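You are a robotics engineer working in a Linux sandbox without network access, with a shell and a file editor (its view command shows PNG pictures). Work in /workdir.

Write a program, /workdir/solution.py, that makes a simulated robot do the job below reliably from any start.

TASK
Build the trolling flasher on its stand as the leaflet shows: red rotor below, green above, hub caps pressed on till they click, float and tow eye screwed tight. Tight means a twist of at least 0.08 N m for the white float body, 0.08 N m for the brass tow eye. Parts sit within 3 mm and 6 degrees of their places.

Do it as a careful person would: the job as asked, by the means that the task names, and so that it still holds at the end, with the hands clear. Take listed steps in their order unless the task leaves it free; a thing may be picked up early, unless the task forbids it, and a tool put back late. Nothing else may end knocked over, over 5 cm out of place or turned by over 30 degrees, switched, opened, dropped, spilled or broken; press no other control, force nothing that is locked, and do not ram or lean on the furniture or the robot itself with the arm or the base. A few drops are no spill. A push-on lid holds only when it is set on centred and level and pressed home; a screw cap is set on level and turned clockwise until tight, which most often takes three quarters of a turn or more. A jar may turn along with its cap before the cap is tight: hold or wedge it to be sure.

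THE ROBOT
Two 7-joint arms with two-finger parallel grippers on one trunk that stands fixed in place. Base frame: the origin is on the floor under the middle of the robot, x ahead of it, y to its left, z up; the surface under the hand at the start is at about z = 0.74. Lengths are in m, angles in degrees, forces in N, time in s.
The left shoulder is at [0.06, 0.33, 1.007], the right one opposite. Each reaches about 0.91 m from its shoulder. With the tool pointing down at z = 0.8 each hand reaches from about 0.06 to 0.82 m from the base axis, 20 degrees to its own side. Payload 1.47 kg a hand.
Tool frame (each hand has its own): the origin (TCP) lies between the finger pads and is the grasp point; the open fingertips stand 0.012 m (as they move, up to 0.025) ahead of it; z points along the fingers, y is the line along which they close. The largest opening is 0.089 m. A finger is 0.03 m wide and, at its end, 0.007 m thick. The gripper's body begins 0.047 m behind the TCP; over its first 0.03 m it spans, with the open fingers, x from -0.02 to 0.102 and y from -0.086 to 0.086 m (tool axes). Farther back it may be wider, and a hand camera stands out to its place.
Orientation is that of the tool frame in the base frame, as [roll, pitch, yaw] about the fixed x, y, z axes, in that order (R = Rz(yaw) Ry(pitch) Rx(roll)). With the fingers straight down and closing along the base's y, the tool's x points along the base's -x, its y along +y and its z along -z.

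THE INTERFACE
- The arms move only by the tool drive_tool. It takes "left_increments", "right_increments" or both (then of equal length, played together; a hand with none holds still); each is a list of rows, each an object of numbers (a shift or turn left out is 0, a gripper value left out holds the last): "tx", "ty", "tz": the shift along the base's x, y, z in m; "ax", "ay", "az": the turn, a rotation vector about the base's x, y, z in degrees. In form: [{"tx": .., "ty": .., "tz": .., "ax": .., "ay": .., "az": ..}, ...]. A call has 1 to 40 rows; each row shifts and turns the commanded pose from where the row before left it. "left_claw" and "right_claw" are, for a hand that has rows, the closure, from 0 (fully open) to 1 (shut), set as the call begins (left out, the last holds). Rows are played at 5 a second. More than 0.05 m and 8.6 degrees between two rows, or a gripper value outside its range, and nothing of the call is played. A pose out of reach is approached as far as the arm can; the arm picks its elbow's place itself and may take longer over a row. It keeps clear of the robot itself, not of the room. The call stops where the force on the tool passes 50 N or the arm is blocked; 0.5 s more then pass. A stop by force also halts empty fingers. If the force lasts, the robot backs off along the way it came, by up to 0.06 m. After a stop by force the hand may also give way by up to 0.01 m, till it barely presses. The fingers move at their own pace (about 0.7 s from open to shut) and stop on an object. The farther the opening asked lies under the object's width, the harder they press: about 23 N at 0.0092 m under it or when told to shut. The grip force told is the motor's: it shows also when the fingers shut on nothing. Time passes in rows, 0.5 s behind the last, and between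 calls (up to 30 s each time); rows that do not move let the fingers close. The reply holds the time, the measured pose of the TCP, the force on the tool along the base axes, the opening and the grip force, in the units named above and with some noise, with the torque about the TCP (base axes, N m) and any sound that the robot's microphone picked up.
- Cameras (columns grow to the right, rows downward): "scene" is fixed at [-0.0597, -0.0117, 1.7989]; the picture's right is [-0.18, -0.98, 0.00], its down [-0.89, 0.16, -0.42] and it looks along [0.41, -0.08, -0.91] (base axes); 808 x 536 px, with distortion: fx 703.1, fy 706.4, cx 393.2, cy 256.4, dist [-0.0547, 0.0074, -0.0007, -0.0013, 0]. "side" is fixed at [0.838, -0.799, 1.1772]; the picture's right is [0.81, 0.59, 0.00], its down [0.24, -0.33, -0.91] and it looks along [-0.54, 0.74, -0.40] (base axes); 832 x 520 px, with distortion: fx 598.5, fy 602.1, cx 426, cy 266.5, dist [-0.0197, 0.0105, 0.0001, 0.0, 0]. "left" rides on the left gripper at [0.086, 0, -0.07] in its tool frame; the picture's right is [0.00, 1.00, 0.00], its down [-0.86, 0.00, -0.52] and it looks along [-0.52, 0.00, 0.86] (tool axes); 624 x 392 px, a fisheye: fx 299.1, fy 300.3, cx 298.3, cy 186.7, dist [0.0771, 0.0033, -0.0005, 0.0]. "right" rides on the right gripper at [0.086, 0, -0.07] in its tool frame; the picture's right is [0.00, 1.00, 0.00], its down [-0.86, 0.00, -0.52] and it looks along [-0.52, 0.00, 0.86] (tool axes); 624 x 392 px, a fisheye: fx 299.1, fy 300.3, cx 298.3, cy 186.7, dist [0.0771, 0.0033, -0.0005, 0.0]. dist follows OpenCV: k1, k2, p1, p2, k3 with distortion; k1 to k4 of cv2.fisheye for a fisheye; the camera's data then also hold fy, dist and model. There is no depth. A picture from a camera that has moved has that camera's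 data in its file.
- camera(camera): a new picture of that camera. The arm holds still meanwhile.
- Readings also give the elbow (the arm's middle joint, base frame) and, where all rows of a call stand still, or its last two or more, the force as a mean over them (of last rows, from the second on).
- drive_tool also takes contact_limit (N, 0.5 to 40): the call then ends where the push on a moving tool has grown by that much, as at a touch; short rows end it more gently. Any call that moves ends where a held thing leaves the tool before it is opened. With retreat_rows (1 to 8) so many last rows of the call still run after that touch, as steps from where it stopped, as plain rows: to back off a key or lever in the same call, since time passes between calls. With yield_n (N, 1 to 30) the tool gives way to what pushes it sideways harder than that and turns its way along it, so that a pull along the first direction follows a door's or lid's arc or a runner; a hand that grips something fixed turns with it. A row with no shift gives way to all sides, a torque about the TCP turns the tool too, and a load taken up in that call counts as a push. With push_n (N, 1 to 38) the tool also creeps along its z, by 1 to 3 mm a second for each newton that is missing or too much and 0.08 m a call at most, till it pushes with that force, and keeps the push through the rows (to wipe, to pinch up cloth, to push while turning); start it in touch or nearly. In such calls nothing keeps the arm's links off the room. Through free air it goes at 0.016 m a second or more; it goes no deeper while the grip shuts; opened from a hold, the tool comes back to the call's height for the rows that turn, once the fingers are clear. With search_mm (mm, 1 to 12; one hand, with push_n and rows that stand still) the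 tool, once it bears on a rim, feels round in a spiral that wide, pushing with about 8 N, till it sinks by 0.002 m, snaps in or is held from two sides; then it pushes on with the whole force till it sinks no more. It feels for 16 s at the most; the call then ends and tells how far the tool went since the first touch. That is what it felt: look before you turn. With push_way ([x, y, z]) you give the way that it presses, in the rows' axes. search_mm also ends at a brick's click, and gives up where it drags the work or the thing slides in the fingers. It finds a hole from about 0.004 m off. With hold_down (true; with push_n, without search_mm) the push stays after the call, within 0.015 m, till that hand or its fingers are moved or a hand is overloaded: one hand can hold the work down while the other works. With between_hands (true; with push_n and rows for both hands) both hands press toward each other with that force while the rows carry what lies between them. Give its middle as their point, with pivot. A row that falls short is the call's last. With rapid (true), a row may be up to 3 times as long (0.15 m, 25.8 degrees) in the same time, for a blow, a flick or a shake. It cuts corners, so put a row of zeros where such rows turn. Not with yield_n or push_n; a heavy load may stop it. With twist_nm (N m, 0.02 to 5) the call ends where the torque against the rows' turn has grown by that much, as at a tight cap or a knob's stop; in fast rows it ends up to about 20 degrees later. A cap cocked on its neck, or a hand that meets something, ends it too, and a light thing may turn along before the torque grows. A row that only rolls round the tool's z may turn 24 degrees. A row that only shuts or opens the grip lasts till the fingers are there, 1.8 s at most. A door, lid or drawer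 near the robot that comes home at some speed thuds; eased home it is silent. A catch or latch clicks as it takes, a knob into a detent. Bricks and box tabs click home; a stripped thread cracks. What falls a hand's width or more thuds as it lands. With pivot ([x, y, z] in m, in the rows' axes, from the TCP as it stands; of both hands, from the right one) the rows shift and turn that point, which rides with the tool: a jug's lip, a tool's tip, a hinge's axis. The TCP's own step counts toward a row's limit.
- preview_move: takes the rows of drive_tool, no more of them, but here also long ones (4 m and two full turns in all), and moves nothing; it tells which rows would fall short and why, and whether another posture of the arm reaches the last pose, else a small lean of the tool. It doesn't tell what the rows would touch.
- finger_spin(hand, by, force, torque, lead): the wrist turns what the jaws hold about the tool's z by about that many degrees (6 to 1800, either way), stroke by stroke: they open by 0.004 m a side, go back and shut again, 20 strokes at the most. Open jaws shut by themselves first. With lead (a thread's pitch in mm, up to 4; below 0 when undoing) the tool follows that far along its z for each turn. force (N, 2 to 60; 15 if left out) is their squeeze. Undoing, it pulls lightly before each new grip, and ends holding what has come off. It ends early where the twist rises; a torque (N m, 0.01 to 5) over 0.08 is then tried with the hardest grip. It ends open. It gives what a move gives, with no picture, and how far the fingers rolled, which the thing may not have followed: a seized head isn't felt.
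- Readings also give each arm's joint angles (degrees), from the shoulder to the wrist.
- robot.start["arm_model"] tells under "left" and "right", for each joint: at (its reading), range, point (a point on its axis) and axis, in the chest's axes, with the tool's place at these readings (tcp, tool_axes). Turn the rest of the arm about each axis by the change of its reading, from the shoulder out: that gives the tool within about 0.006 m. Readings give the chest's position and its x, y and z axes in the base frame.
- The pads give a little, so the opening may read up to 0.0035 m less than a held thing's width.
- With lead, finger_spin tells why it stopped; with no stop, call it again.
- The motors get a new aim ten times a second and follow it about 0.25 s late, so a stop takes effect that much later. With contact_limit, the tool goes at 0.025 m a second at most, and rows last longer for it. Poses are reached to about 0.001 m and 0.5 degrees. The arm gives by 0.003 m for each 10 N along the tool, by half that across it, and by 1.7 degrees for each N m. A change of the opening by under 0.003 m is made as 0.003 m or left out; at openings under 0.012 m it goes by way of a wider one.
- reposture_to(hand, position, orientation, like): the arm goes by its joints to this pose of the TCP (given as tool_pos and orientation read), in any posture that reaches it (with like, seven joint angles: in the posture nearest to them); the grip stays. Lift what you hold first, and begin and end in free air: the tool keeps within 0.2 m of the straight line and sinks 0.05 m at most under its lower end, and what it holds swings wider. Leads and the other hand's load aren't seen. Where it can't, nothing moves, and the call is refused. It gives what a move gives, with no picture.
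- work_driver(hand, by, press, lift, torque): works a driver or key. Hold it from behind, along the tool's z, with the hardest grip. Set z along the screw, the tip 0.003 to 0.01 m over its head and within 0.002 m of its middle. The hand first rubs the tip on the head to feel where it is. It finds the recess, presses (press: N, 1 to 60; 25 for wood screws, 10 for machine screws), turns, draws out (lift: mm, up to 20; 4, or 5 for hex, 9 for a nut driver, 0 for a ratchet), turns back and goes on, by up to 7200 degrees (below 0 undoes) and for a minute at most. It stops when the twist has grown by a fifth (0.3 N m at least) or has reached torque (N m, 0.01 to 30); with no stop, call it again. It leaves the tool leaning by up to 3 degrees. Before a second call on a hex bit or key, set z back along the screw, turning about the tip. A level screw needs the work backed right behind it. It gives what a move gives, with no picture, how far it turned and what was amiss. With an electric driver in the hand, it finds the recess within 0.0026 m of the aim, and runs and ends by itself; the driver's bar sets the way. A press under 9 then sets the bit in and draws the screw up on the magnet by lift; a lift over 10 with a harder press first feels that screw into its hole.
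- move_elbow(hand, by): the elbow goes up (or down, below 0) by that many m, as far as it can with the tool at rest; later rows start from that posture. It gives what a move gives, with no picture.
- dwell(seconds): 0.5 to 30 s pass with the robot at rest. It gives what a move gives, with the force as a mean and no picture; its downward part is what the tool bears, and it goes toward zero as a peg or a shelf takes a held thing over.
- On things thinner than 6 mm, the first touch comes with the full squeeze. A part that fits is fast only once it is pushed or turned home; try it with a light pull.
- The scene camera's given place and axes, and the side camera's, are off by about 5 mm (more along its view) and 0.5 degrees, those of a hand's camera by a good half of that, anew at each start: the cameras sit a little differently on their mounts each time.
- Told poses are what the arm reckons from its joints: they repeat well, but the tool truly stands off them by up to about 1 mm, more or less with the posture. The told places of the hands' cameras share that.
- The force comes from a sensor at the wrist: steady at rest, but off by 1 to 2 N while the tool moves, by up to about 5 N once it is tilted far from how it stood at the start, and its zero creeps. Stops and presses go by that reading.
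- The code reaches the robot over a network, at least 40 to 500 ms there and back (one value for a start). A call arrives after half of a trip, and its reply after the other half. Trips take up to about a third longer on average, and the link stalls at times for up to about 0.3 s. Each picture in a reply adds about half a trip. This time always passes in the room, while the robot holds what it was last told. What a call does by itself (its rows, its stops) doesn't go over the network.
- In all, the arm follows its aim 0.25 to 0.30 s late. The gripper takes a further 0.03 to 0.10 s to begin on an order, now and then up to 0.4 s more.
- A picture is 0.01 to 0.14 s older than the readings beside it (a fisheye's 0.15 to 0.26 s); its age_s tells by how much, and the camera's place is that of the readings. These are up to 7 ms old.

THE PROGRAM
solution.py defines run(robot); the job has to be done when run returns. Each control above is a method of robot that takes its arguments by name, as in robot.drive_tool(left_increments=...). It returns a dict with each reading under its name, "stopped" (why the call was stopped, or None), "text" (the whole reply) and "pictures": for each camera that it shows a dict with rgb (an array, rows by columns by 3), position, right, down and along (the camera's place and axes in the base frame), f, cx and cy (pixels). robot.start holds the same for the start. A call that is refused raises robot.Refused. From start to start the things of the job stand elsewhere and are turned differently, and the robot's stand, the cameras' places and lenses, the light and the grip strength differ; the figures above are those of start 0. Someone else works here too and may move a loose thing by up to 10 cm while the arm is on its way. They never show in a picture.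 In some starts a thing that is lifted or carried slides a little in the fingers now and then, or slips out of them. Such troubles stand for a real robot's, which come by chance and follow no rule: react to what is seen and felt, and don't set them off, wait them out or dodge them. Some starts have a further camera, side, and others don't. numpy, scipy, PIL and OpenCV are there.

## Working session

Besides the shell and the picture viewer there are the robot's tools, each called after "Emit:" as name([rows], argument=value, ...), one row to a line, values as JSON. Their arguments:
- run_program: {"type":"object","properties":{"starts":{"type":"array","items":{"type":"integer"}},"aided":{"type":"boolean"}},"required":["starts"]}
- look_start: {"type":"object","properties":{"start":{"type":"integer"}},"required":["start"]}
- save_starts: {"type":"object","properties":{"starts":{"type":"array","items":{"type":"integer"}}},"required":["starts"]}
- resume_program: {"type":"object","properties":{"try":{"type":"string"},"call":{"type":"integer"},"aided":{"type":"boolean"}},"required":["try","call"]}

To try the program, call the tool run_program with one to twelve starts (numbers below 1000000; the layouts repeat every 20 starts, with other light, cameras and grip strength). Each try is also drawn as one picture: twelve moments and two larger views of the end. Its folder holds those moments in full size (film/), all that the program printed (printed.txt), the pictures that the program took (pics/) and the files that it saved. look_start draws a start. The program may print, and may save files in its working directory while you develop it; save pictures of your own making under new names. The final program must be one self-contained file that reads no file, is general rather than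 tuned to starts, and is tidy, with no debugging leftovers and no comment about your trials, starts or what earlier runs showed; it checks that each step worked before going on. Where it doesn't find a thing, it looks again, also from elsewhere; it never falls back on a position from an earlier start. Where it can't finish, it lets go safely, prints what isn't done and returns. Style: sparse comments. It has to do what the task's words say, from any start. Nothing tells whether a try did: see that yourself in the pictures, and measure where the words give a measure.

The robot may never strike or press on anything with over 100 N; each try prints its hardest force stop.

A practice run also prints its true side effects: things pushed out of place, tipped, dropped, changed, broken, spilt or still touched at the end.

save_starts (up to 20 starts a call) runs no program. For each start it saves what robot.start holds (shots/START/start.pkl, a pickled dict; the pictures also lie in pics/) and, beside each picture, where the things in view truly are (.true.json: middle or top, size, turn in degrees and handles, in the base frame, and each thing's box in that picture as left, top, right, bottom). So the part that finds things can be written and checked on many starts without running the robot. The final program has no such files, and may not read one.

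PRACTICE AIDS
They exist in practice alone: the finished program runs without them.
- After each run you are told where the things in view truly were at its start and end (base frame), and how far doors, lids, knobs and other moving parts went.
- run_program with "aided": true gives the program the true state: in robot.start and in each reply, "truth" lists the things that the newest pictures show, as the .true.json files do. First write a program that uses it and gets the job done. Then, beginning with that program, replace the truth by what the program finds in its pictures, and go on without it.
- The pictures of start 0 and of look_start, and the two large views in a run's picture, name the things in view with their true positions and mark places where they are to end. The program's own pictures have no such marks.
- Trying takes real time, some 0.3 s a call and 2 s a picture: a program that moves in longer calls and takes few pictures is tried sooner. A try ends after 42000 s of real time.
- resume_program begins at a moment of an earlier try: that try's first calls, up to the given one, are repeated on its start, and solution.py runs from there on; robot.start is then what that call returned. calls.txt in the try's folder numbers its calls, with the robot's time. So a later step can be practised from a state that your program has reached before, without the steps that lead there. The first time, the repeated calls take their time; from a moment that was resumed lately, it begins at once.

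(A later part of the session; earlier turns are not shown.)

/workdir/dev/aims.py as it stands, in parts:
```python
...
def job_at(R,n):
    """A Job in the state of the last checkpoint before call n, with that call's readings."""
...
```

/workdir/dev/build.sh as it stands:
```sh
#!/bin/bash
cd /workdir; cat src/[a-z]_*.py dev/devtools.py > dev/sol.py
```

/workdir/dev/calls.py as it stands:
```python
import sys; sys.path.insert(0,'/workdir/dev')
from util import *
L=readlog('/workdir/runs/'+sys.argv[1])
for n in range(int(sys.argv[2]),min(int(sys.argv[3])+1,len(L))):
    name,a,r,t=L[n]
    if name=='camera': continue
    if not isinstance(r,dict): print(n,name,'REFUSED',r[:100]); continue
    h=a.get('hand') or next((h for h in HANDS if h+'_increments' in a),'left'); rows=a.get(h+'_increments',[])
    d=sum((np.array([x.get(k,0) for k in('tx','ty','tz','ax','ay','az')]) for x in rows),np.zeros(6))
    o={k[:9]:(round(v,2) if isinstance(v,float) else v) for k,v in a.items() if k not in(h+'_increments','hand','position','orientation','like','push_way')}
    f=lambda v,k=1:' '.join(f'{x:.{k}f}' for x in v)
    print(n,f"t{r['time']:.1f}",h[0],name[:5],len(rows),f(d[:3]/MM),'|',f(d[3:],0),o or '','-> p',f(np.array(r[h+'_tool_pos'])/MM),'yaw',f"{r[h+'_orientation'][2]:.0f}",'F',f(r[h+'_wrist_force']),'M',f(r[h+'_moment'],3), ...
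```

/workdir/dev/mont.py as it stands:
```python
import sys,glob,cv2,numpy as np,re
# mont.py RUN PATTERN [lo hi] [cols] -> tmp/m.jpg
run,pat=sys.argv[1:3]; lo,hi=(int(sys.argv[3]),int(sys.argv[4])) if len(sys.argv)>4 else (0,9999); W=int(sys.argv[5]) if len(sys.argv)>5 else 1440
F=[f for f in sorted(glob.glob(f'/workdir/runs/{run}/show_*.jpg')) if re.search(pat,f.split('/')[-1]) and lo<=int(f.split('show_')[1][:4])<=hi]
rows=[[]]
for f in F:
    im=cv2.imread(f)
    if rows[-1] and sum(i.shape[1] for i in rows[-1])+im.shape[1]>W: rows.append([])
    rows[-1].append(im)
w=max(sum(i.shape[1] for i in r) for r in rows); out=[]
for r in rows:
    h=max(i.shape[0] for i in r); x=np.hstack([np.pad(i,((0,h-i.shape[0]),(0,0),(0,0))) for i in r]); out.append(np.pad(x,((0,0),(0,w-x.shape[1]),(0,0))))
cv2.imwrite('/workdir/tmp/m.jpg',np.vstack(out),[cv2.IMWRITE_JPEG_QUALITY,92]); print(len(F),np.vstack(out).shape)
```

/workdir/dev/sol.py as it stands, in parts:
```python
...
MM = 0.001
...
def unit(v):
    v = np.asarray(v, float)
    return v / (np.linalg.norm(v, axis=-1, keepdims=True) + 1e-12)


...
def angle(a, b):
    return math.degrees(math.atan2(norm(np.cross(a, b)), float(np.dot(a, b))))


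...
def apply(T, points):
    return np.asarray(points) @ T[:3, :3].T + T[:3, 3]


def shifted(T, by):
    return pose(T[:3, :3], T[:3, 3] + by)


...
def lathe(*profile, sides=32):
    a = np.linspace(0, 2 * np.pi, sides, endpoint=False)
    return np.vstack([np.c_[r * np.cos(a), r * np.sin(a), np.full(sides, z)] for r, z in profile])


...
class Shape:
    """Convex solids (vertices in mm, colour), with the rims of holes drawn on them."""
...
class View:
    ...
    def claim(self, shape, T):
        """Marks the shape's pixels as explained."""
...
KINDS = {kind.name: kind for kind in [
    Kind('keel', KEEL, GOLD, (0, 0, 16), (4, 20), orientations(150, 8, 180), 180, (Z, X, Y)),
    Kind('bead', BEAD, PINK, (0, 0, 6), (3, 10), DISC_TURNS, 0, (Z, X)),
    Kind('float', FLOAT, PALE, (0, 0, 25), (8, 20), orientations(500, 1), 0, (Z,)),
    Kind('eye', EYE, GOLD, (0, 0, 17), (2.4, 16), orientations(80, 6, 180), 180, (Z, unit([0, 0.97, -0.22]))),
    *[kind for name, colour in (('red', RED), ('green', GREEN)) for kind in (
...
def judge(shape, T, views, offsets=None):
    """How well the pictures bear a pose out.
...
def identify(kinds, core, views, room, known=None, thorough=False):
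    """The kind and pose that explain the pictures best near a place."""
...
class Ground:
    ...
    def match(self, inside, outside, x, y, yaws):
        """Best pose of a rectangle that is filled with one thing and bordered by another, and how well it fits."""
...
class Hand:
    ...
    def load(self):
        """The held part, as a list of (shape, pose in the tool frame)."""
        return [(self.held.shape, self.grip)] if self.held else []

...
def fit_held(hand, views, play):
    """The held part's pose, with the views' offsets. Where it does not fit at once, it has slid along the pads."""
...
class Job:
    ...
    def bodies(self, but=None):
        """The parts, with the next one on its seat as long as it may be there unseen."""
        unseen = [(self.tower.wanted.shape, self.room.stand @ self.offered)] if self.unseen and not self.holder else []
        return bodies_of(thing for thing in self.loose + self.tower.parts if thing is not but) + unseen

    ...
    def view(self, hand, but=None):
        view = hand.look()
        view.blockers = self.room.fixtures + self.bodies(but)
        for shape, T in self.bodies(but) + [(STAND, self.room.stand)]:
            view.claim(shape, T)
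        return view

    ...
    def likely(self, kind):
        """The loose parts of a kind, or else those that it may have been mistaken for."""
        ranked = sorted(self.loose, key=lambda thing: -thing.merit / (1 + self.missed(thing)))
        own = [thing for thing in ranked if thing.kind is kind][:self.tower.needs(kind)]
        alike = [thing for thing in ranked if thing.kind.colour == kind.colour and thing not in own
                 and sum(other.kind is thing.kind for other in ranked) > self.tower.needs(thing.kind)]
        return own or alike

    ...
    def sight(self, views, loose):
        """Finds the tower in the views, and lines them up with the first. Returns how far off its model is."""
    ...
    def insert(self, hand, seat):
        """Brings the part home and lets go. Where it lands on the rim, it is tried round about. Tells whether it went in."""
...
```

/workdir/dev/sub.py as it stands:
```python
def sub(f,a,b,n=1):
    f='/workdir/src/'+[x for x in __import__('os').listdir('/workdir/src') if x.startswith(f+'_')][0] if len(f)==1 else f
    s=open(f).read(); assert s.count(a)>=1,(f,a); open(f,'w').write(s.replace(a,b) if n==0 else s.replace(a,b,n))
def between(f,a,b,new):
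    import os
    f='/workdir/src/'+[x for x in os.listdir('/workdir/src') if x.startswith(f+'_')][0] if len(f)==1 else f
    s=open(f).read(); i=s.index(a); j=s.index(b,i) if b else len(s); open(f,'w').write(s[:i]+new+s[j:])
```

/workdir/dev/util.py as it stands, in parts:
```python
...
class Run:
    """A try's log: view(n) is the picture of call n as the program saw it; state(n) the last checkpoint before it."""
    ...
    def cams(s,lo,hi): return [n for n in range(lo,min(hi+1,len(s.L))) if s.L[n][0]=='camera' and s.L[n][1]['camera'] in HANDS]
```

```bash
cd /workdir; cat > tmp/ed.py <<'E'
import sys; sys.path.insert(0,'/workdir/dev')
from sub import sub,between
sub('c',"lathe((6, 0), (7.4, 1.5), (7.4, 10.5), (6, 12))","lathe((5.6, 0), (7.05, 1.5), (7.05, 10.5), (5.6, 12))")
E
python tmp/ed.py; dev/build.sh; grep -n "bead\|BEAD\|14\.8\|7\.4" src/*.py | cut -c1-170; cat > tmp/s6.py <<'E'
import sys,glob,re; sys.path[:0]=['/workdir/dev','/workdir']
from aims import *
from sol import *
import types
kind=KINDS['bead']; E=[]
for f in sorted(glob.glob('tmp/held/*.pkl')):
    d=pickle.load(open(f,'rb'))
    if d['kind']!='bead' or d['z']<2.5: continue
    Th=d['T']; T=shifted(Th@d['grip'],Th[:3,:3]@d['shift']*MM); views=d['views']; s=unit(views[0].eye-apply(T,kind.core))
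    up=d['depth']+0.3 if d['depth']<5 else d['depth']-6.1
    zt=apply(T,kind.core)[2]+up*MM
    hand=types.SimpleNamespace(held=kind,T=Th,grip=d['grip'],name='x',opening=14)
    S=fit_held(hand,views,0.25)[0]; N=Th@d['grip']
    e=[-up,(apply(N,kind.core)[2]-zt)/MM,(apply(S,kind.core)[2]-zt)/MM]
    A=np.arange(-5,8,0.5); M=np.array([judge(kind.shape,shifted(S,s*a*MM),views[1:])[0] for a in A])
    a0=(apply(N,kind.core)-apply(S,kind.core))@s/MM
    for c,centre in ((0.3,0),(0.3,a0),(1,a0),(1,0)):
        a=A[(M-c*(A-centre)**2).argmax()]; e.append(e[2]+a*s[2])
    E.append(e)
    if np.abs(e[2:]).max()>1.3: print(f[9:-4],np.round(e,1))
E=np.array(E); print(E.mean(0).round(2),E.std(0).round(2),np.abs(E).max(0).round(1))
E
python tmp/s6.py
```

```text
src/c_parts.py:76:BEAD = Shape([(lathe((5.6, 0), (7.05, 1.5), (7.05, 10.5), (5.6, 12)), PINK)], bore(3.6, 12), spacing=1.2)
src/c_parts.py:78:FLOAT = Shape([(lathe((8, 0), (8, 7.4)), GOLD), (lathe((8.3, 7.4), (15, 15), (15, 21)), PALE),
src/f_find.py:55:    Kind('bead', BEAD, PINK, (0, 0, 6), (3, 10), DISC_TURNS, 0, (Z, X)),
src/j_plan.py:21:    if kind.sort == 'bead':
src/j_plan.py:22:        return [(Y, 14.8, face(z=(1.5, 10.5)), 2, 0), (Z, 12, lathe((5, 6), sides=12), 3, 0.7)]
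src/j_plan.py:27:        return [(Y, 17.4, face(z=(1.5, 10.3)), 1.5, 0), (Y, 47, face(z=(-2, 3.5)), 3, 1)]
src/j_plan.py:29:        return [(Y, 5, face(z=(46, 110)), 6, 0), (Y, 30, face(z=(15, 35)), 4, 0.5), (Y, 16, face(z=(0, 7.4)), 3, 0.7)]
src/j_plan.py:32:                (X, 26, face(y=(-2, 2), z=(13, 19)), 3, 1), (Z, 29.7, face(x=(-6, 6), y=(-2, 2), z=(14.85, 14.85)), 3, 1.2),
src/j_plan.py:124:    if kind.sort == 'bead':
src/k_tower.py:5:STEPS = [('keel', 16), ('bead', 48), ('red hub', 60), *[('red vane', 72)] * 4, ('red cap', 84.5), ('float', 96.7),
src/k_tower.py:6:         ('bead', 140.7), ('green hub', 152.7), *[('green vane', 164.7)] * 4, ('green cap', 177.2), ('bead', 187.6), ('eye', 201.2)]
src/k_tower.py:94:    if kind.sort == 'bead' and T[2, 2] < 0:
src/k_tower.py:100:    return abs(z) < 2.5 * MM and math.hypot(x, y) < 3.5 * MM and (askew < 6 or kind.sort == 'bead')
016_start110_330 [-1.  -3.7 -1.  -1.  -1.3 -1.3 -1. ]
017_start112_353 [-4.8 -3.4 -2.7 -0.5 -0.5 -0.5 -0.5]
017_start114_585 [-1.6 -0.2 -1.5 -1.5 -1.5 -1.5 -1.5]
017_start117_624 [-1.9 -1.7 -1.9 -1.9 -1.9 -1.9 -1.9]
[-0.4  -0.69 -0.15 -0.06 -0.07 -0.08 -0.06] [1.06 1.22 0.72 0.63 0.65 0.64 0.63] [4.8 3.7 2.7 1.9 1.9 1.9 1.9]
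```

```bash
cd /workdir; for f in tmp/f1.py tmp/f2.py tmp/f3.py; do echo "#### $f"; cat $f; done; ls -lt tmp/*.py | head -20; cat dev/util.py; python dev/mont.py 017_start118 '.' 475 495
```

```text
#### tmp/f1.py
import sys,re; sys.path[:0]=['/workdir/dev']
from aims import *
import sol
out=[]
for d in sorted(glob.glob('runs/01[3456]_*')):
    R=Run(d[5:]); prev=''
    for l in open(d+'/notes.txt'):
        m=re.match(r'\[(\d+) .*?\] (\S+) (\S+) (\S+)',l)
        if not m: continue
        n=int(m[1])
        try:
            if m[2]=='examined' and m[4] in('hub','cap') and ' 0 moved' not in l:
                job=job_at(R,n); kind=KINDS[m[3]+' '+m[4]]; V=[R.view(k) for k in R.cams(n-6,n)[-2:]]; th=job.likely(kind)[0]
                for v in V: v.blockers=job.room.fixtures+job.bodies(th)
                T=refine(kind.shape,th.T,V,(6,4,3,2),SLACKS['free'],play=0.7)[0]; T=best_spin(kind,T,V) if kind.spin else T
                T,off=refine(kind.shape,T,V,(3,2,2),SLACKS['free'],play=0.7)
                out.append((d[5:],n,'examine',kind.name,T,off,V))
            if m[2]=='grip':
                job=job_at(R,n); h=job.holder
                if h and h.held.sort in('hub','cap') and not('111' in d and n>130):
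                    V=[R.view(k) for k in R.cams(n-1,n)]
                    if prev=='sight': job.sight(V,[(h.held.shape,h.T@h.grip)])
                    T,off=fit_held(h,V,0.25 if prev=='sight' else 0.8)
                    out.append((d[5:],n,'aim' if prev=='sight' else 'pass',h.held.name,T@h.held.flip if '111' in d else T,off,V))
        except Setback as e: print(d,n,e)
        if m[2] not in('slid?','spun?'): prev=m[2]
for o in out:
    for v in o[-1]: v.__dict__.pop('codes',None); v.signal=None; v.hands=[(s.solids,T) for s,T in v.hands]; v.blockers=[(s.solids,T) for s,T in v.blockers]
pickle.dump(out,open('tmp/flips.pkl','wb')); print(len(out))
#### tmp/f2.py
import sys,re; sys.path[:0]=['/workdir/dev']
from aims import *
D=pickle.load(open('tmp/flips.pkl','rb')); cache={}
def shp(solids):
    k=np.vstack([v for v,_ in solids]).round(5).tobytes()
    if k not in cache: cache[k]=Shape([(v/MM,c) for v,c in solids],spacing=8)
    return cache[k]
for o in D:
    for v in o[-1]:
        v.signal=cv2.GaussianBlur(v.rgb.astype(np.float32),(0,0),0.5)@LUMA_CHROMA.T
        v.hands=[(shp(s),T) for s,T in v.hands]; v.blockers=[(shp(s),T) for s,T in v.blockers]
def bore_seen(kind,T,v):
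    up=(v.eye-T[:3,3])@T[:3,2]>0; z=kind.shape.vertices[:,2].max()/MM*up
    P=apply(T,np.vstack([lathe((1,z),sides=12),lathe((5.3,z),sides=12)])*MM)
    if not v.shows(P).all() or abs(unit(v.eye-P[0])@T[:3,2])<0.2: return 0
    L=np.log(sample(v.signal,v.project(P))[:,0]+8); return L[12:].mean()-L[:12].mean()
if __name__=='__main__':
    rows=[]
    for run,n,what,name,T,off,V in D:
        k=KINDS[name]; F=T@k.flip; a,b=judge(k.shape,T,V,off),judge(k.shape,F,V,off)
        bo=[bore_seen(k,shifted(T,o),v)-bore_seen(k,shifted(F,o),v) for o,v in zip(off,V)]
        rows.append((what,name,run,n,a[0]-b[0],(a[0]-3*a[3])-(b[0]-3*b[3]),3*(a[3]-b[3]),sum(bo),angle(T[:3,2],Z),a[2]))
    for what in('examine','pass','aim'):
        for s in('hub','cap'):
            r=[x for x in rows if x[0]==what and s in x[1]]
            if not r: continue
            A=np.array([x[4:8] for x in r]); print(what,s,len(r),'min',A.min(0).round(2),'median',np.median(A,0).round(2))
            for x in sorted(r,key=lambda x:x[4])[:3]+sorted(r,key=lambda x:x[7])[:2]: print('    ',x[1:4],np.round(x[4:],2))
#### tmp/f3.py
import sys; sys.path[:0]=['/workdir/tmp']
from f2 import *
import sol
got=[]; sol.note=lambda *a: got.append(a[1]); res={}
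for run,n,what,name,T,off,V in D:
    k=KINDS[name]; sol.upside_down(k,T,V); a=got[-1]
    F,o=refine(k.shape,T@k.flip,V,(4,3,2,2),SLACKS['free'],play=0.7); sol.upside_down(k,F,V)
    res.setdefault((what,k.sort),[]).append((round(-a),round(got[-1]),run[9:],n))
for k,r in res.items(): print(k,sorted(r)[:3],'| from the wrong side',sorted(x[1] for x in r)[:4])
for w in range(20):
    V,truth,room,things=surveyworld(w); out=[]
    for t in things:
        if t.kind.flip is not None and t.kind.sort!='vane': sol.upside_down(t.kind,t.T,views_of(t.core,V)); out.append(f'{t.kind.sort} {angle(t.T[:3,2],Z):.0f}:{-got[-1]:.0f}')
    print(w,*out,sep='  ')
-rw-r--r-- 1 agent agent   1116 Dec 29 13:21 tmp/s6.py
-rw-r--r-- 1 agent agent    189 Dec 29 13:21 tmp/ed.py
-rw-r--r-- 1 agent agent   1081 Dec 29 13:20 tmp/s5.py
-rw-r--r-- 1 agent agent    924 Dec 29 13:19 tmp/s4.py
-rw-r--r-- 1 agent agent   1413 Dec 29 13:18 tmp/s3.py
-rw-r--r-- 1 agent agent    833 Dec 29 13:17 tmp/s2.py
-rw-r--r-- 1 agent agent    673 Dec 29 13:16 tmp/s1.py
-rw-r--r-- 1 agent agent    776 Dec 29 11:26 tmp/f3.py
-rw-r--r-- 1 agent agent   1620 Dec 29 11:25 tmp/f2.py
-rw-r--r-- 1 agent agent   1674 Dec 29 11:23 tmp/f1.py
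-rw-r--r-- 1 agent agent   1497 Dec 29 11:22 tmp/v5.py
-rw-r--r-- 1 agent agent    664 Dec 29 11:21 tmp/v4.py
-rw-r--r-- 1 agent agent    862 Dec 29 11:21 tmp/v3.py
-rw-r--r-- 1 agent agent    481 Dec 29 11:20 tmp/v2.py
-rw-r--r-- 1 agent agent   1272 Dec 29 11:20 tmp/v1.py
-rw-r--r-- 1 agent agent    704 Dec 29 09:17 tmp/p1.py
-rw-r--r-- 1 agent agent    849 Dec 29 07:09 tmp/mc3.py
-rw-r--r-- 1 agent agent   1435 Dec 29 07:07 tmp/mc2.py
-rw-r--r-- 1 agent agent   1840 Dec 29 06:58 tmp/mc1.py
-rw-r--r-- 1 agent agent    400 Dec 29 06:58 tmp/b2.py
import sys,glob,json,pickle,time; sys.path.insert(0,'/workdir/dev')
from sol import *
np.set_printoptions(precision=3,suppress=True,linewidth=170)
def loadpic(f):
    d=json.load(open(f[:-3]+'json')); d['rgb']=cv2.imread(f)[...,::-1].copy(); return d
def load(f):
    c=View(loadpic(f)); c.name=f.split('/')[-1][:-4]; c.T0=c.T.copy(); return c
def crop(c,T,half=0.04,n=300,items=(),gamma=0.75,up=None,label=None):
    T=np.asarray(T,float); a=unit(T-c.eye); up=Z if abs(a[2])<0.97 else -c.T[:3,1]; r=unit(np.cross(a,up)); d=np.cross(a,r)
    g=np.linspace(-half,half,n); A,B=np.meshgrid(g,g)
    uv=c.project(T+A.reshape(-1,1)*r+B.reshape(-1,1)*d).reshape(n,n,2).astype(np.float32)
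    im=cv2.remap(c.rgb,uv[...,0],uv[...,1],cv2.INTER_CUBIC); im=(255*(im/255.)**gamma).astype(np.uint8)
    for shape,S in items:
        o=Outline(c,shape,S); P=apply(S,o.points)-c.eye; P=P*(norm(T-c.eye)/(P@a))[:,None]+c.eye-T
        for p,ou in zip(P,o.outer):
            x,y=(p@r+half)/(2*half)*(n-1),(p@d+half)/(2*half)*(n-1)
            cv2.circle(im,(int(x*16),int(y*16)),12,(0,255,255) if ou else (255,0,255),-1,cv2.LINE_AA,4)
    cv2.putText(im,label or getattr(c,'name',''),(2,12),0,0.4,(255,255,0))
    return im
def ortho(c,O,u,v,xr,yr,ppm=8,gamma=0.75):
    """picture on the plane O + x u + y v (mm ranges), with a 5 mm grid of dots"""
    xs=np.arange(xr[0],xr[1],1/ppm); ys=np.arange(yr[1],yr[0],-1/ppm); A,B=np.meshgrid(xs,ys)
    uv=c.project(O+MM*(A[...,None]*u+B[...,None]*v)).astype(np.float32)
    im=cv2.remap(c.rgb,uv[...,0],uv[...,1],cv2.INTER_CUBIC); im=(255*(im/255.)**gamma).astype(np.uint8)
    for x in range(int(np.ceil(xr[0]/5))*5,xr[1],5):
        for y in range(int(np.ceil(yr[0]/5))*5,yr[1],5):
            cv2.circle(im,(int((x-xr[0])*ppm),int((yr[1]-y)*ppm)),2 if x==0 or y==0 else 1,(0,255,255) if x%10==0 and y%10==0 else (0,0,255),-1)
    return im
def save(f,rows):
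    w=max(sum(i.shape[1] for i in r) for r in rows); out=[]
    for r in rows:
        h=max(i.shape[0] for i in r)
        x=np.hstack([np.pad(i,((0,h-i.shape[0]),(0,0),(0,0))) for i in r]); out.append(np.pad(x,((0,0),(0,w-x.shape[1]),(0,0))))
    cv2.imwrite(f,np.vstack(out)[...,::-1])
def readlog(run):
    out=[]
    with open(run+'/log.pkl','rb') as f:
        while True:
            try: out.append(pickle.load(f))
            except EOFError: break
    F=sorted(glob.glob(run+'/pics/*.png'),key=lambda f:int(f.split('/')[-1].split('_')[0])); P={}
    for f in F:
        n,c=f.split('/')[-1][:-4].split('_',1); P.setdefault(c,[]).append(f)
    for name,args,reply,t in out:
        if isinstance(reply,dict):
            for c,d in reply.get('pictures',{}).items():
                if P.get(c): d['file']=P[c].pop(0)
    return out
def withrgb(d):
    d=dict(d); d['rgb']=cv2.imread(d['file'])[...,::-1].copy(); return d
def toolpose(r,h): return pose(Rotation.from_euler('xyz',r[h+'_orientation'],degrees=True).as_matrix(),r[h+'_tool_pos'])
def surveyrun(s): return glob.glob(f'/workdir/runs/00[56]_start{s}')[0]
def surveydata(s):
    L=readlog(surveyrun(s)); out={h:[] for h in HANDS}; truth={}
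    for name,args,r,t in L:
        if 'left_tool_pos' in r: last=r
        for h in HANDS:
            if h in r.get('pictures',{}): out[h].append((withrgb(r['pictures'][h]),toolpose(last,h),last[h+'_opening']))
        for th in r.get('truth',[]): truth[th['name'],tuple(th['centre'])]=th
    return out,list(truth.values())
def surveyviews(s):
    D,truth=surveydata(s); M=pickle.load(open('/workdir/tmp/mounts.pkl','rb')); V=[]
    for h in HANDS:
        cast=colour_cast([d[0]['rgb'] for d in D[h][1:]])
        for p,T,o in D[h][1:]:
            v=View(p,cast); tool=v.T@inv(MOUNT); v.T=tool@M[s,h]; v.hands=gripper(tool,89.5)[:2]; v.hand=h; v.name=p['file'].split('/')[-1][:-4]; V.append(v)
    return V,truth

PAL=np.array([(255,0,0),(0,255,0),(255,100,255),(255,255,0),(255,150,0),(190,190,190),(50,50,50),(110,80,40),(0,70,70),(0,0,0)],np.float32)
def labels(v):
    s=np.dstack([v.share(c) for c in range(10)]); return (s@PAL).clip(0,255).astype(np.uint8)
def surveyworld(s):
    V,truth=surveyviews(s); room,things=load_state(f'/workdir/tmp/world{s}.pkl')
    for v in V: v.blockers=room.fixtures
    return V,truth,room,things
class Run:
    """A try's log: view(n) is the picture of call n as the program saw it; state(n) the last checkpoint before it."""
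    def __init__(s,name):
        s.dir='/workdir/runs/'+name; s.L=readlog(s.dir); s.states=sorted(glob.glob(s.dir+'/state_*.pkl'))
    def state(s,n): return load_state(([f for f in s.states if int(f[-8:-4])<=n] or s.states[:1])[-1])
    def reading(s,n): return next(x[2] for x in s.L[n::-1] if isinstance(x[2],dict) and 'left_tool_pos' in x[2])
    def view(s,n):
        h=s.L[n][1]['camera']; st=s.state(n)['hands'][h]; r=s.reading(n); v=View(withrgb(s.L[n][2]['pictures'][h]),st['cast'])
        v.tool=v.T@inv(MOUNT); v.T=v.tool@st['mount']; v.name=f'{n} {h}'; o=OTHER[h]
        v.hands=gripper(v.tool,r[h+'_opening']/MM+0.8)[:2]+gripper(toolpose(r,o),r[o+'_opening']/MM+0.8); return v
    def cams(s,lo,hi): return [n for n in range(lo,min(hi+1,len(s.L))) if s.L[n][0]=='camera' and s.L[n][1]['camera'] in HANDS]
3 (600, 900, 3)
```

View /workdir/tmp/m.jpg

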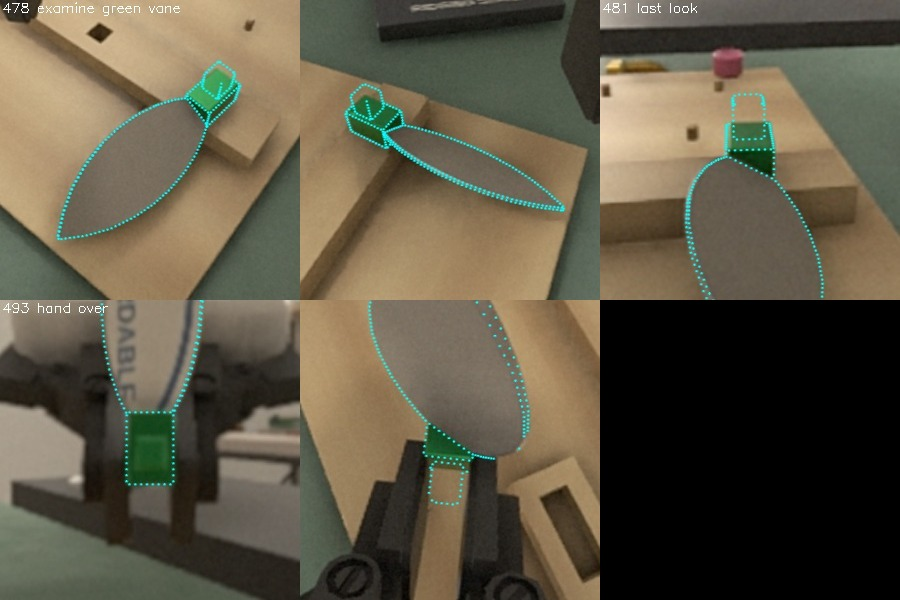

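```bash
cd /workdir; rm -f tmp/flips.pkl; grep -n "\.lie\|'seated'" src/*.py | cut -c1-160; cat > tmp/f4.py <<'E'
import sys,re; sys.path[:0]=['/workdir/dev']
from aims import *
import sol
def feats(kind,T,V):
    out=[]
    for S in (T,T@kind.flip):
        j=judge(kind.shape,S,V); peg=Shape([(kind.shape.solids[1][0]/MM,kind.colour)]) 
        out.append((j[0]-3*j[3],j[3],j[1]))
    return np.subtract(*out)
out=[]
for d in sorted(glob.glob('runs/01[34567]_*'))[int(sys.argv[1])::2]:
    R=Run(d[5:]); prev=''
    for l in open(d+'/notes.txt'):
        m=re.match(r'\[(\d+) .*?\] (\S+) (\S+) (\S+)',l)
        if not m: continue
        n=int(m[1])
        try:
            if m[2]=='examined' and m[4]=='vane' and ' 0 moved' not in l:
                job=job_at(R,n); kind=KINDS[m[3]+' '+m[4]]; V=[R.view(k) for k in R.cams(n-8,n)[-2:]]
                th=min(job.likely(kind),key=lambda t:sum(angle(v.T[:3,2],t.core-v.eye) for v in V))
                for v in V:
                    v.blockers=job.room.fixtures+job.bodies(th)
                    for shape,T in job.bodies(th): v.claim(shape,T)
                f=identify({kind},th.core,V,job.room,th)
                out.append((d[5:],n,'examine',f.lie,angle(f.T[:3,2],Z),*feats(kind,f.T,V)))
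            if m[2]=='grip':
                job=job_at(R,n); h=job.holder
                if h and h.held.sort=='vane':
                    V=[R.view(k) for k in R.cams(n-1,n)]
                    if prev=='sight': job.sight(V,[(h.held.shape,h.T@h.grip)])
                    T,off=fit_held(h,V,0.25 if prev=='sight' else 0.8)
                    out.append((d[5:],n,'aim' if prev=='sight' else 'pass','',0,*feats(h.held,T,V)))
        except (Setback,ValueError) as e: print(d,n,e)
        if m[2] not in('slid?','spun?'): prev=m[2]
pickle.dump(out,open(f'tmp/vflips{sys.argv[1]}.pkl','wb')); print(len(out))
E
export OMP_NUM_THREADS=1; time (python tmp/f4.py 0 & python tmp/f4.py 1; wait)
cat > tmp/f5.py <<'E'
import pickle,numpy as np
D=sum((pickle.load(open(f'tmp/vflips{k}.pkl','rb')) for k in (0,1)),[])
for what in('examine','pass','aim'):
    r=[x for x in D if x[2]==what]; A=np.array([x[5:] for x in r]); print(what,len(r),'median',np.median(A,0).round(3))
    for x in sorted(r,key=lambda x:2000*x[7]+3*x[6])[:9]: print('  ',x[0][4:],x[1],x[3],round(x[4]),np.round(x[5:7],1),round(2000*x[7],1),'=>',round(2000*x[7]+3*x[6]))
E
python tmp/f5.py
```

```text
src/f_find.py:45:        self.kind, self.shape, self.T, self.lie, self.merit = kind, kind.shape, T, lie, merit
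src/f_find.py:128:    return found, [(kind, T, 'seated') for T in seats]
src/f_find.py:147:SLACKS = {'free': (5, 5, 5, 20, 20, 20), 'flat': (5, 5, 0.3, 0.2, 0.2, 20), 'seated': (3, 3, 0.4, 1.5, 1.5, 4),
src/f_find.py:158:    clear = 0 if lie == 'seated' else room.support(apply(T, kind.shape.cloud)).min() / MM
src/f_find.py:165:    rough, poses = [], [(known.kind, known.T, known.lie)] if known else []
src/l_job.py:256:        note('examined', found.kind.name, found.lie, found.merit, 'moved', (found.core - thing.core) / MM, 'tilt', angle(thing.T[:3, 2], Z), an
src/l_job.py:313:        if thing.lie == 'built':
src/l_job.py:315:        reaches = (10,) * (thing.lie == 'built') + (5, 3, 2, 2)
src/l_job.py:316:        T, offsets = refine(kind.shape, thing.T, [view] + views, reaches, SLACKS[thing.lie], play=0.8)
src/l_job.py:623:        self.loose, self.unseen = [thing for thing in self.loose if thing.lie != 'built'], True
226
235
examine 213 median [1.08747e+02 1.73620e+01 4.50000e-02]
   start118 478 free 179 [-83.  -23.5] -55.7 => -126
   start8 273 free 3 [-90.9   7.2] -39.3 => -18
   start114 503 free 36 [-29.8   0.7] -9.4 => -7
   start106 176 free 174 [-28.3   3.6] -1.0 => 10
   start119 498 free 174 [-56.9  -0.4] 15.4 => 14
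   start119 455 free 2 [-61.1   7.9] 1.0 => 25
   start100 407 free 174 [-2.5 -2.2] 37.0 => 30
   start5 170 free 173 [-14.    3.7] 21.0 => 32
   start109 360 free 43 [60.7 10.9] 0.7 => 33
pass 68 median [6.7843e+01 8.5310e+00 5.0000e-02]
   start118 493  0 [13.3 -4.3] -35.8 => -49
   start5 540  0 [14.6  3.6] -38.0 => -27
   start105 212  0 [22.8  3.5] -4.8 => 6
   start106 116  0 [21.5  1.8] 6.8 => 12
   start8 179  0 [29.   3.6] 3.9 => 15
   start108 504  0 [30.   3.6] 6.1 => 17
   start116 215  0 [31.9  3.6] 6.9 => 18
   start119 362  0 [32.1  3.2] 8.7 => 18
   start105 177  0 [29.8  3.4] 8.6 => 19
aim 180 median [9.6315e+01 1.1428e+01 2.9000e-02]
   start118 506  0 [-59.4  -4.1] -109.5 => -122
   start119 114  0 [79.6  6.4] -15.3 => 4
   start108 515  0 [71.9  6. ] -11.0 => 7
   start109 420  0 [72.3  6.5] -4.9 => 15
   start103 440  0 [79.   6.6] -3.7 => 16
   start107 185  0 [78.5  9.5] -9.4 => 19
   start116 496  0 [75.  10.2] -10.0 => 21
   start103 374  0 [70.4 11.2] -6.5 => 27
   start5 607  0 [84.2 11.3] -3.5 => 30
real	3m42.870s
user	6m23.613s
sys	0m4.033s
```

```bash
cd /workdir; cat >> tmp/f5.py <<'E'
for what in('pass','aim'):
    r=[x for x in D if x[2]==what]; print(what,[round(x[5]+3*x[6]) for x in sorted(r,key=lambda x:x[5]+3*x[6])[:10]])
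E
python tmp/f5.py | tail -n 2; awk -F'[][ ]' '{n=$2+0} n>=482 && n<=500' runs/017_start114/notes.txt | cut -c1-200; python dev/calls.py 017_start114 486 498 | cut -c1-260;  awk -F'[][ ]' '{n=$2+0} n>=606 && n<=628' runs/017_start115/notes.txt | cut -c1-220; python dev/calls.py 017_start115 609 627 | cut -c1-260
```

```text
pass [1, 25, 27, 30, 31, 31, 33, 36, 37, 40]
aim [-72, 74, 80, 80, 90, 92, 92, 92, 94, 98]
[482 t859 c85] on tower green vane [-0.04 0.2 0.38] [ 1.02 -0.93 -0.1 ] 0.94 0.64
[482 t859 c85] ======== step 14 green vane []
[487 t866 c86] examined green vane free 1067.95 moved [ 0.15 0.34 -0.17] tilt 41.69 40.6 0.95 0.46
[487 t866 c87] no plan
[487 t866 c87] plan 2.98 right width 43.86 q 2.98 lean 0.0 move rough
[489 t869 c87] last look [-0.55 -1.2 -0.86] 0.23 0.98 0.67
[491 t874 c87] at grasp [-0.33 -0.67 -0.03] [-0.3 0.4 0. ] gape 4.5
[492 t875 c87] stopped right stopped in row 1 (right hand): the force on the tool passed its limit at 50 N (the readings are from after the stop); the commanded pose is now the me [-0.3 -0.2 1.8] [-0.
[492 t875 c87] shut 12.3 of 43.86 [-0.3 -0.2 1.8] 26.5
[496 t882 c87] put down [ 0.47 -0.23 0.76] up [0.04 0.65 0.76] drop 1.0 [ 0.32 -0.08 0.8 ]
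[498 t885 c87] SETBACK Setback the green vane had to be moved into the open
[498 t885 c87] ======== step 14 green vane []
486 t866.3 r drive 4 1.7 -0.5 -90.0 | 0 0 -0  -> p 552.6 -322.6 809.0 yaw -15 F 0.0 0.2 0.1 M -0.040 0.000 0.010 o 88.3 
488 t869.3 r repos 0 0.0 0.0 0.0 | 0 0 0  -> p 560.4 -300.4 840.1 yaw 20 F -0.2 0.3 0.0 M -0.050 -0.030 0.000 o 88.3 
490 t871.0 r drive 2 -1.1 -0.9 0.8 | -0 -0 -0 {'right_cla': 0.41} -> p 559.2 -301.5 840.4 yaw 20 F -0.1 0.1 0.3 M -0.010 -0.030 0.010 o 52.4 
491 t874.0 r drive 11 0.1 -0.2 -51.6 | 0 0 0 {'contact_l': 5} -> p 559.0 -301.2 788.5 yaw 20 F -0.3 0.4 0.0 M -0.060 -0.040 0.010 o 52.4 
492 t875.4 r drive 1 0.0 0.0 0.0 | 0 0 0 {'right_cla': 1.0} -> p 559.9 -301.8 790.8 yaw 20 F -0.3 -0.2 1.8 M -0.090 -0.020 0.020 o 12.3 STOP
493 t876.4 r drive 1 0.0 0.0 22.0 | 0 0 0  -> p 559.0 -301.6 812.4 yaw 20 F -0.2 0.5 0.1 M -0.070 -0.030 0.010 o 12.3 
494 t878.2 r repos 0 0.0 0.0 0.0 | 0 0 0  -> p 476.6 -239.1 850.5 yaw -4 F -0.4 0.3 -0.1 M -0.040 -0.060 0.010 o 12.3 
495 t879.5 r drive 2 0.0 0.0 -30.0 | 0 0 0  -> p 476.0 -239.8 820.8 yaw -4 F 0.0 0.3 -0.1 M -0.040 0.000 0.010 o 12.3 
496 t882.5 r drive 11 0.0 0.0 -31.0 | 0 0 0 {'contact_l': 3} -> p 476.6 -239.8 790.9 yaw -4 F -0.7 -0.1 2.7 M -0.020 0.010 0.010 o 12.3 
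497 t883.7 r drive 1 0.0 0.0 0.0 | 0 0 0 {'right_cla': 0.81} -> p 476.5 -239.9 789.7 yaw -4 F 0.2 0.1 0.4 M -0.010 0.030 0.010 o 17.3 
498 t884.9 r drive 2 0.0 -0.0 50.0 | 0 0 0  -> p 475.4 -239.8 838.8 yaw -4 F -0.6 0.1 -0.2 M -0.020 -0.090 0.000 o 17.3 
[608 t938 c118] at grasp [ 0.61 -0.07 1.04] [-1. -0.3 1.2] gape 4.5
[609 t940 c118] shut 4.0 of 4.0 [-1.3 1.1 1.2] 20.2
[611 t942 c118] ======== step 17 eye ['left']
[612 t945 c118] reposture refused 0.25 [ -1. 21.5 84.1 127.1 90.2 -29.7 -3.8] [ 35.9 -2.86 -0. 111.96 0. 70.9 40.09]
[614 t947 c118] reposture refused 0.33 [ 0.5 34.1 81. 112.5 99.5 -23.7 -36.8] [ 35.9 -2.86 -0. 111.96 0. 70.9 40.09]
[616 t948 c119] stopped left stopped in row 6 (left hand): the force on the tool passed its limit at 50 N (the readings are from after the stop) (hand on the other arm); the comma [-1. 0. 2.9] [ 0.33 -0.07 0.13]
[616 t948 c119] posture off [ 1. 43.8 82. 105.7 98.7 -22.8 -53.1] [ 35.9 -2.86 -0. 111.96 0. 70.9 40.09]
[616 t948 c119] SETBACK Setback the left arm was held up
[616 t948 c119] ======== step 17 eye ['left']
[616 t948 c119] making way for left
[617 t950 c119] glide off [ 16.2 -22.55 10.6 ] [ 0.3 -0.3 -0.5]
[619 t955 c119] reposture refused 0.25 [ 1. 44. 82.2 105.8 98.8 -23.1 -53.3] [ 28.24 -10.33 -0. 116.55 0. 73.78 32.43]
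[621 t957 c119] reposture refused 0.33 [ 2.4 59.5 88.6 93.2 101.5 -28.9 -84.1] [ 28.24 -10.33 -0. 116.55 0. 73.78 32.43]
[623 t959 c119] reposture refused 0.5 [ 9.1 72. 95.9 77.6 104.1 -35. -117.6] [ 28.24 -10.33 -0. 116.55 0. 73.78 32.43]
[625 t961 c119] reposture refused 1 [ 25.1 76.4 106.6 47.8 108.7 -53.6 -157.1] [ 28.24 -10.33 -0. 116.55 0. 73.78 32.43]
[627 t963 c119] heard thud
[627 t963 c119] stopped left stopped in row 6 (left hand): the held thing left the tool; the commanded pose is now the measured one [-0.5 -0.3 0.9] [0.16 0.01 0.12]
[627 t963 c119] SETBACK Lost the eye slipped out of the fingers
[627 t963 c119] making way for left
[628 t965 c119] glide off [-1.1 -1.6 -1.2] [ 0.3 -0.6 -0.7]
609 t939.5 l drive 1 0.0 0.0 0.0 | 0 0 0 {'left_claw': 1.0} -> p 306.0 -155.7 836.7 yaw 27 F -1.3 1.1 1.2 M 0.240 0.020 0.120 o 4.0 
610 t940.6 r drive 1 0.0 0.0 0.0 | 0 0 0 {'right_cla': 0.8} -> p 333.5 -204.5 817.2 yaw 120 F 0.4 -0.5 -0.6 M 0.080 0.070 -0.010 o 18.0 
611 t941.6 r drive 2 17.7 -30.6 35.4 | 0 -0 0  -> p 350.9 -235.7 852.9 yaw 120 F 0.0 -0.6 -0.3 M 0.070 0.020 -0.050 o 18.0 
612 t944.6 l drive 5 0.7 -0.3 119.0 | 0 0 0  -> p 306.6 -156.6 957.3 yaw 27 F -0.6 -0.5 1.2 M 0.170 0.000 0.100 o 4.0 
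613 reposture_to REFUSED it found no way there; nothing moved
614 t946.6 l drive 7 35.0 -55.7 22.1 | -5 -2 -14  -> p 339.6 -207.8 974.8 yaw 14 F -7.1 10.8 -3.0 M 0.300 -0.010 0.240 o 4.0 
615 reposture_to REFUSED it found no way there; nothing moved
616 t948.4 l drive 7 39.9 -39.6 22.9 | -4 -7 -14  -> p 361.7 -233.7 980.8 yaw 6 F -1.0 0.0 2.9 M 0.330 -0.070 0.130 o 4.0 STOP
617 t950.1 r drive 5 49.2 -86.5 63.7 | 9 3 -3  -> p 416.5 -344.1 927.1 yaw 118 F 0.3 -0.3 -0.5 M 0.050 0.040 0.000 o 18.0 
618 t951.1 r drive 2 -16.2 22.6 -10.6 | -7 -2 3  -> p 400.0 -320.4 916.1 yaw 118 F 0.3 -0.7 -0.7 M 0.110 0.050 -0.010 o 18.0 
619 t954.7 r repos 0 0.0 0.0 0.0 | 0 0 0  -> p 419.6 -380.6 969.6 yaw 0 F 0.0 -0.5 -0.6 M 0.080 0.010 0.020 o 18.0 
620 reposture_to REFUSED it found no way there; nothing moved
621 t956.8 l drive 7 38.1 -21.8 12.8 | -3 -10 -9  -> p 398.2 -255.6 992.2 yaw -2 F -0.5 0.3 1.0 M 0.130 -0.020 0.050 o 4.0 
622 reposture_to REFUSED it found no way there; nothing moved
623 t958.9 l drive 7 19.7 -31.2 12.8 | -3 -13 -10  -> p 417.9 -287.1 1004.4 yaw -12 F -0.5 0.2 0.8 M 0.130 -0.010 0.070 o 4.0 
624 reposture_to REFUSED it found no way there; nothing moved
625 t960.9 l drive 7 -21.6 -16.6 28.6 | 5 -15 -14  -> p 417.3 -301.0 1030.7 yaw -30 F 25.5 -8.8 -1.6 M 0.070 -0.470 0.620 o 4.0 
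626 reposture_to REFUSED it found no way there; nothing moved
627 t963.3 l drive 36 17.9 430.0 5.7 | 63 4 61  -> p 425.5 -350.1 1115.2 yaw -13 F -0.5 -0.3 0.9 M 0.160 0.010 0.120 o 0.0 STOP
```

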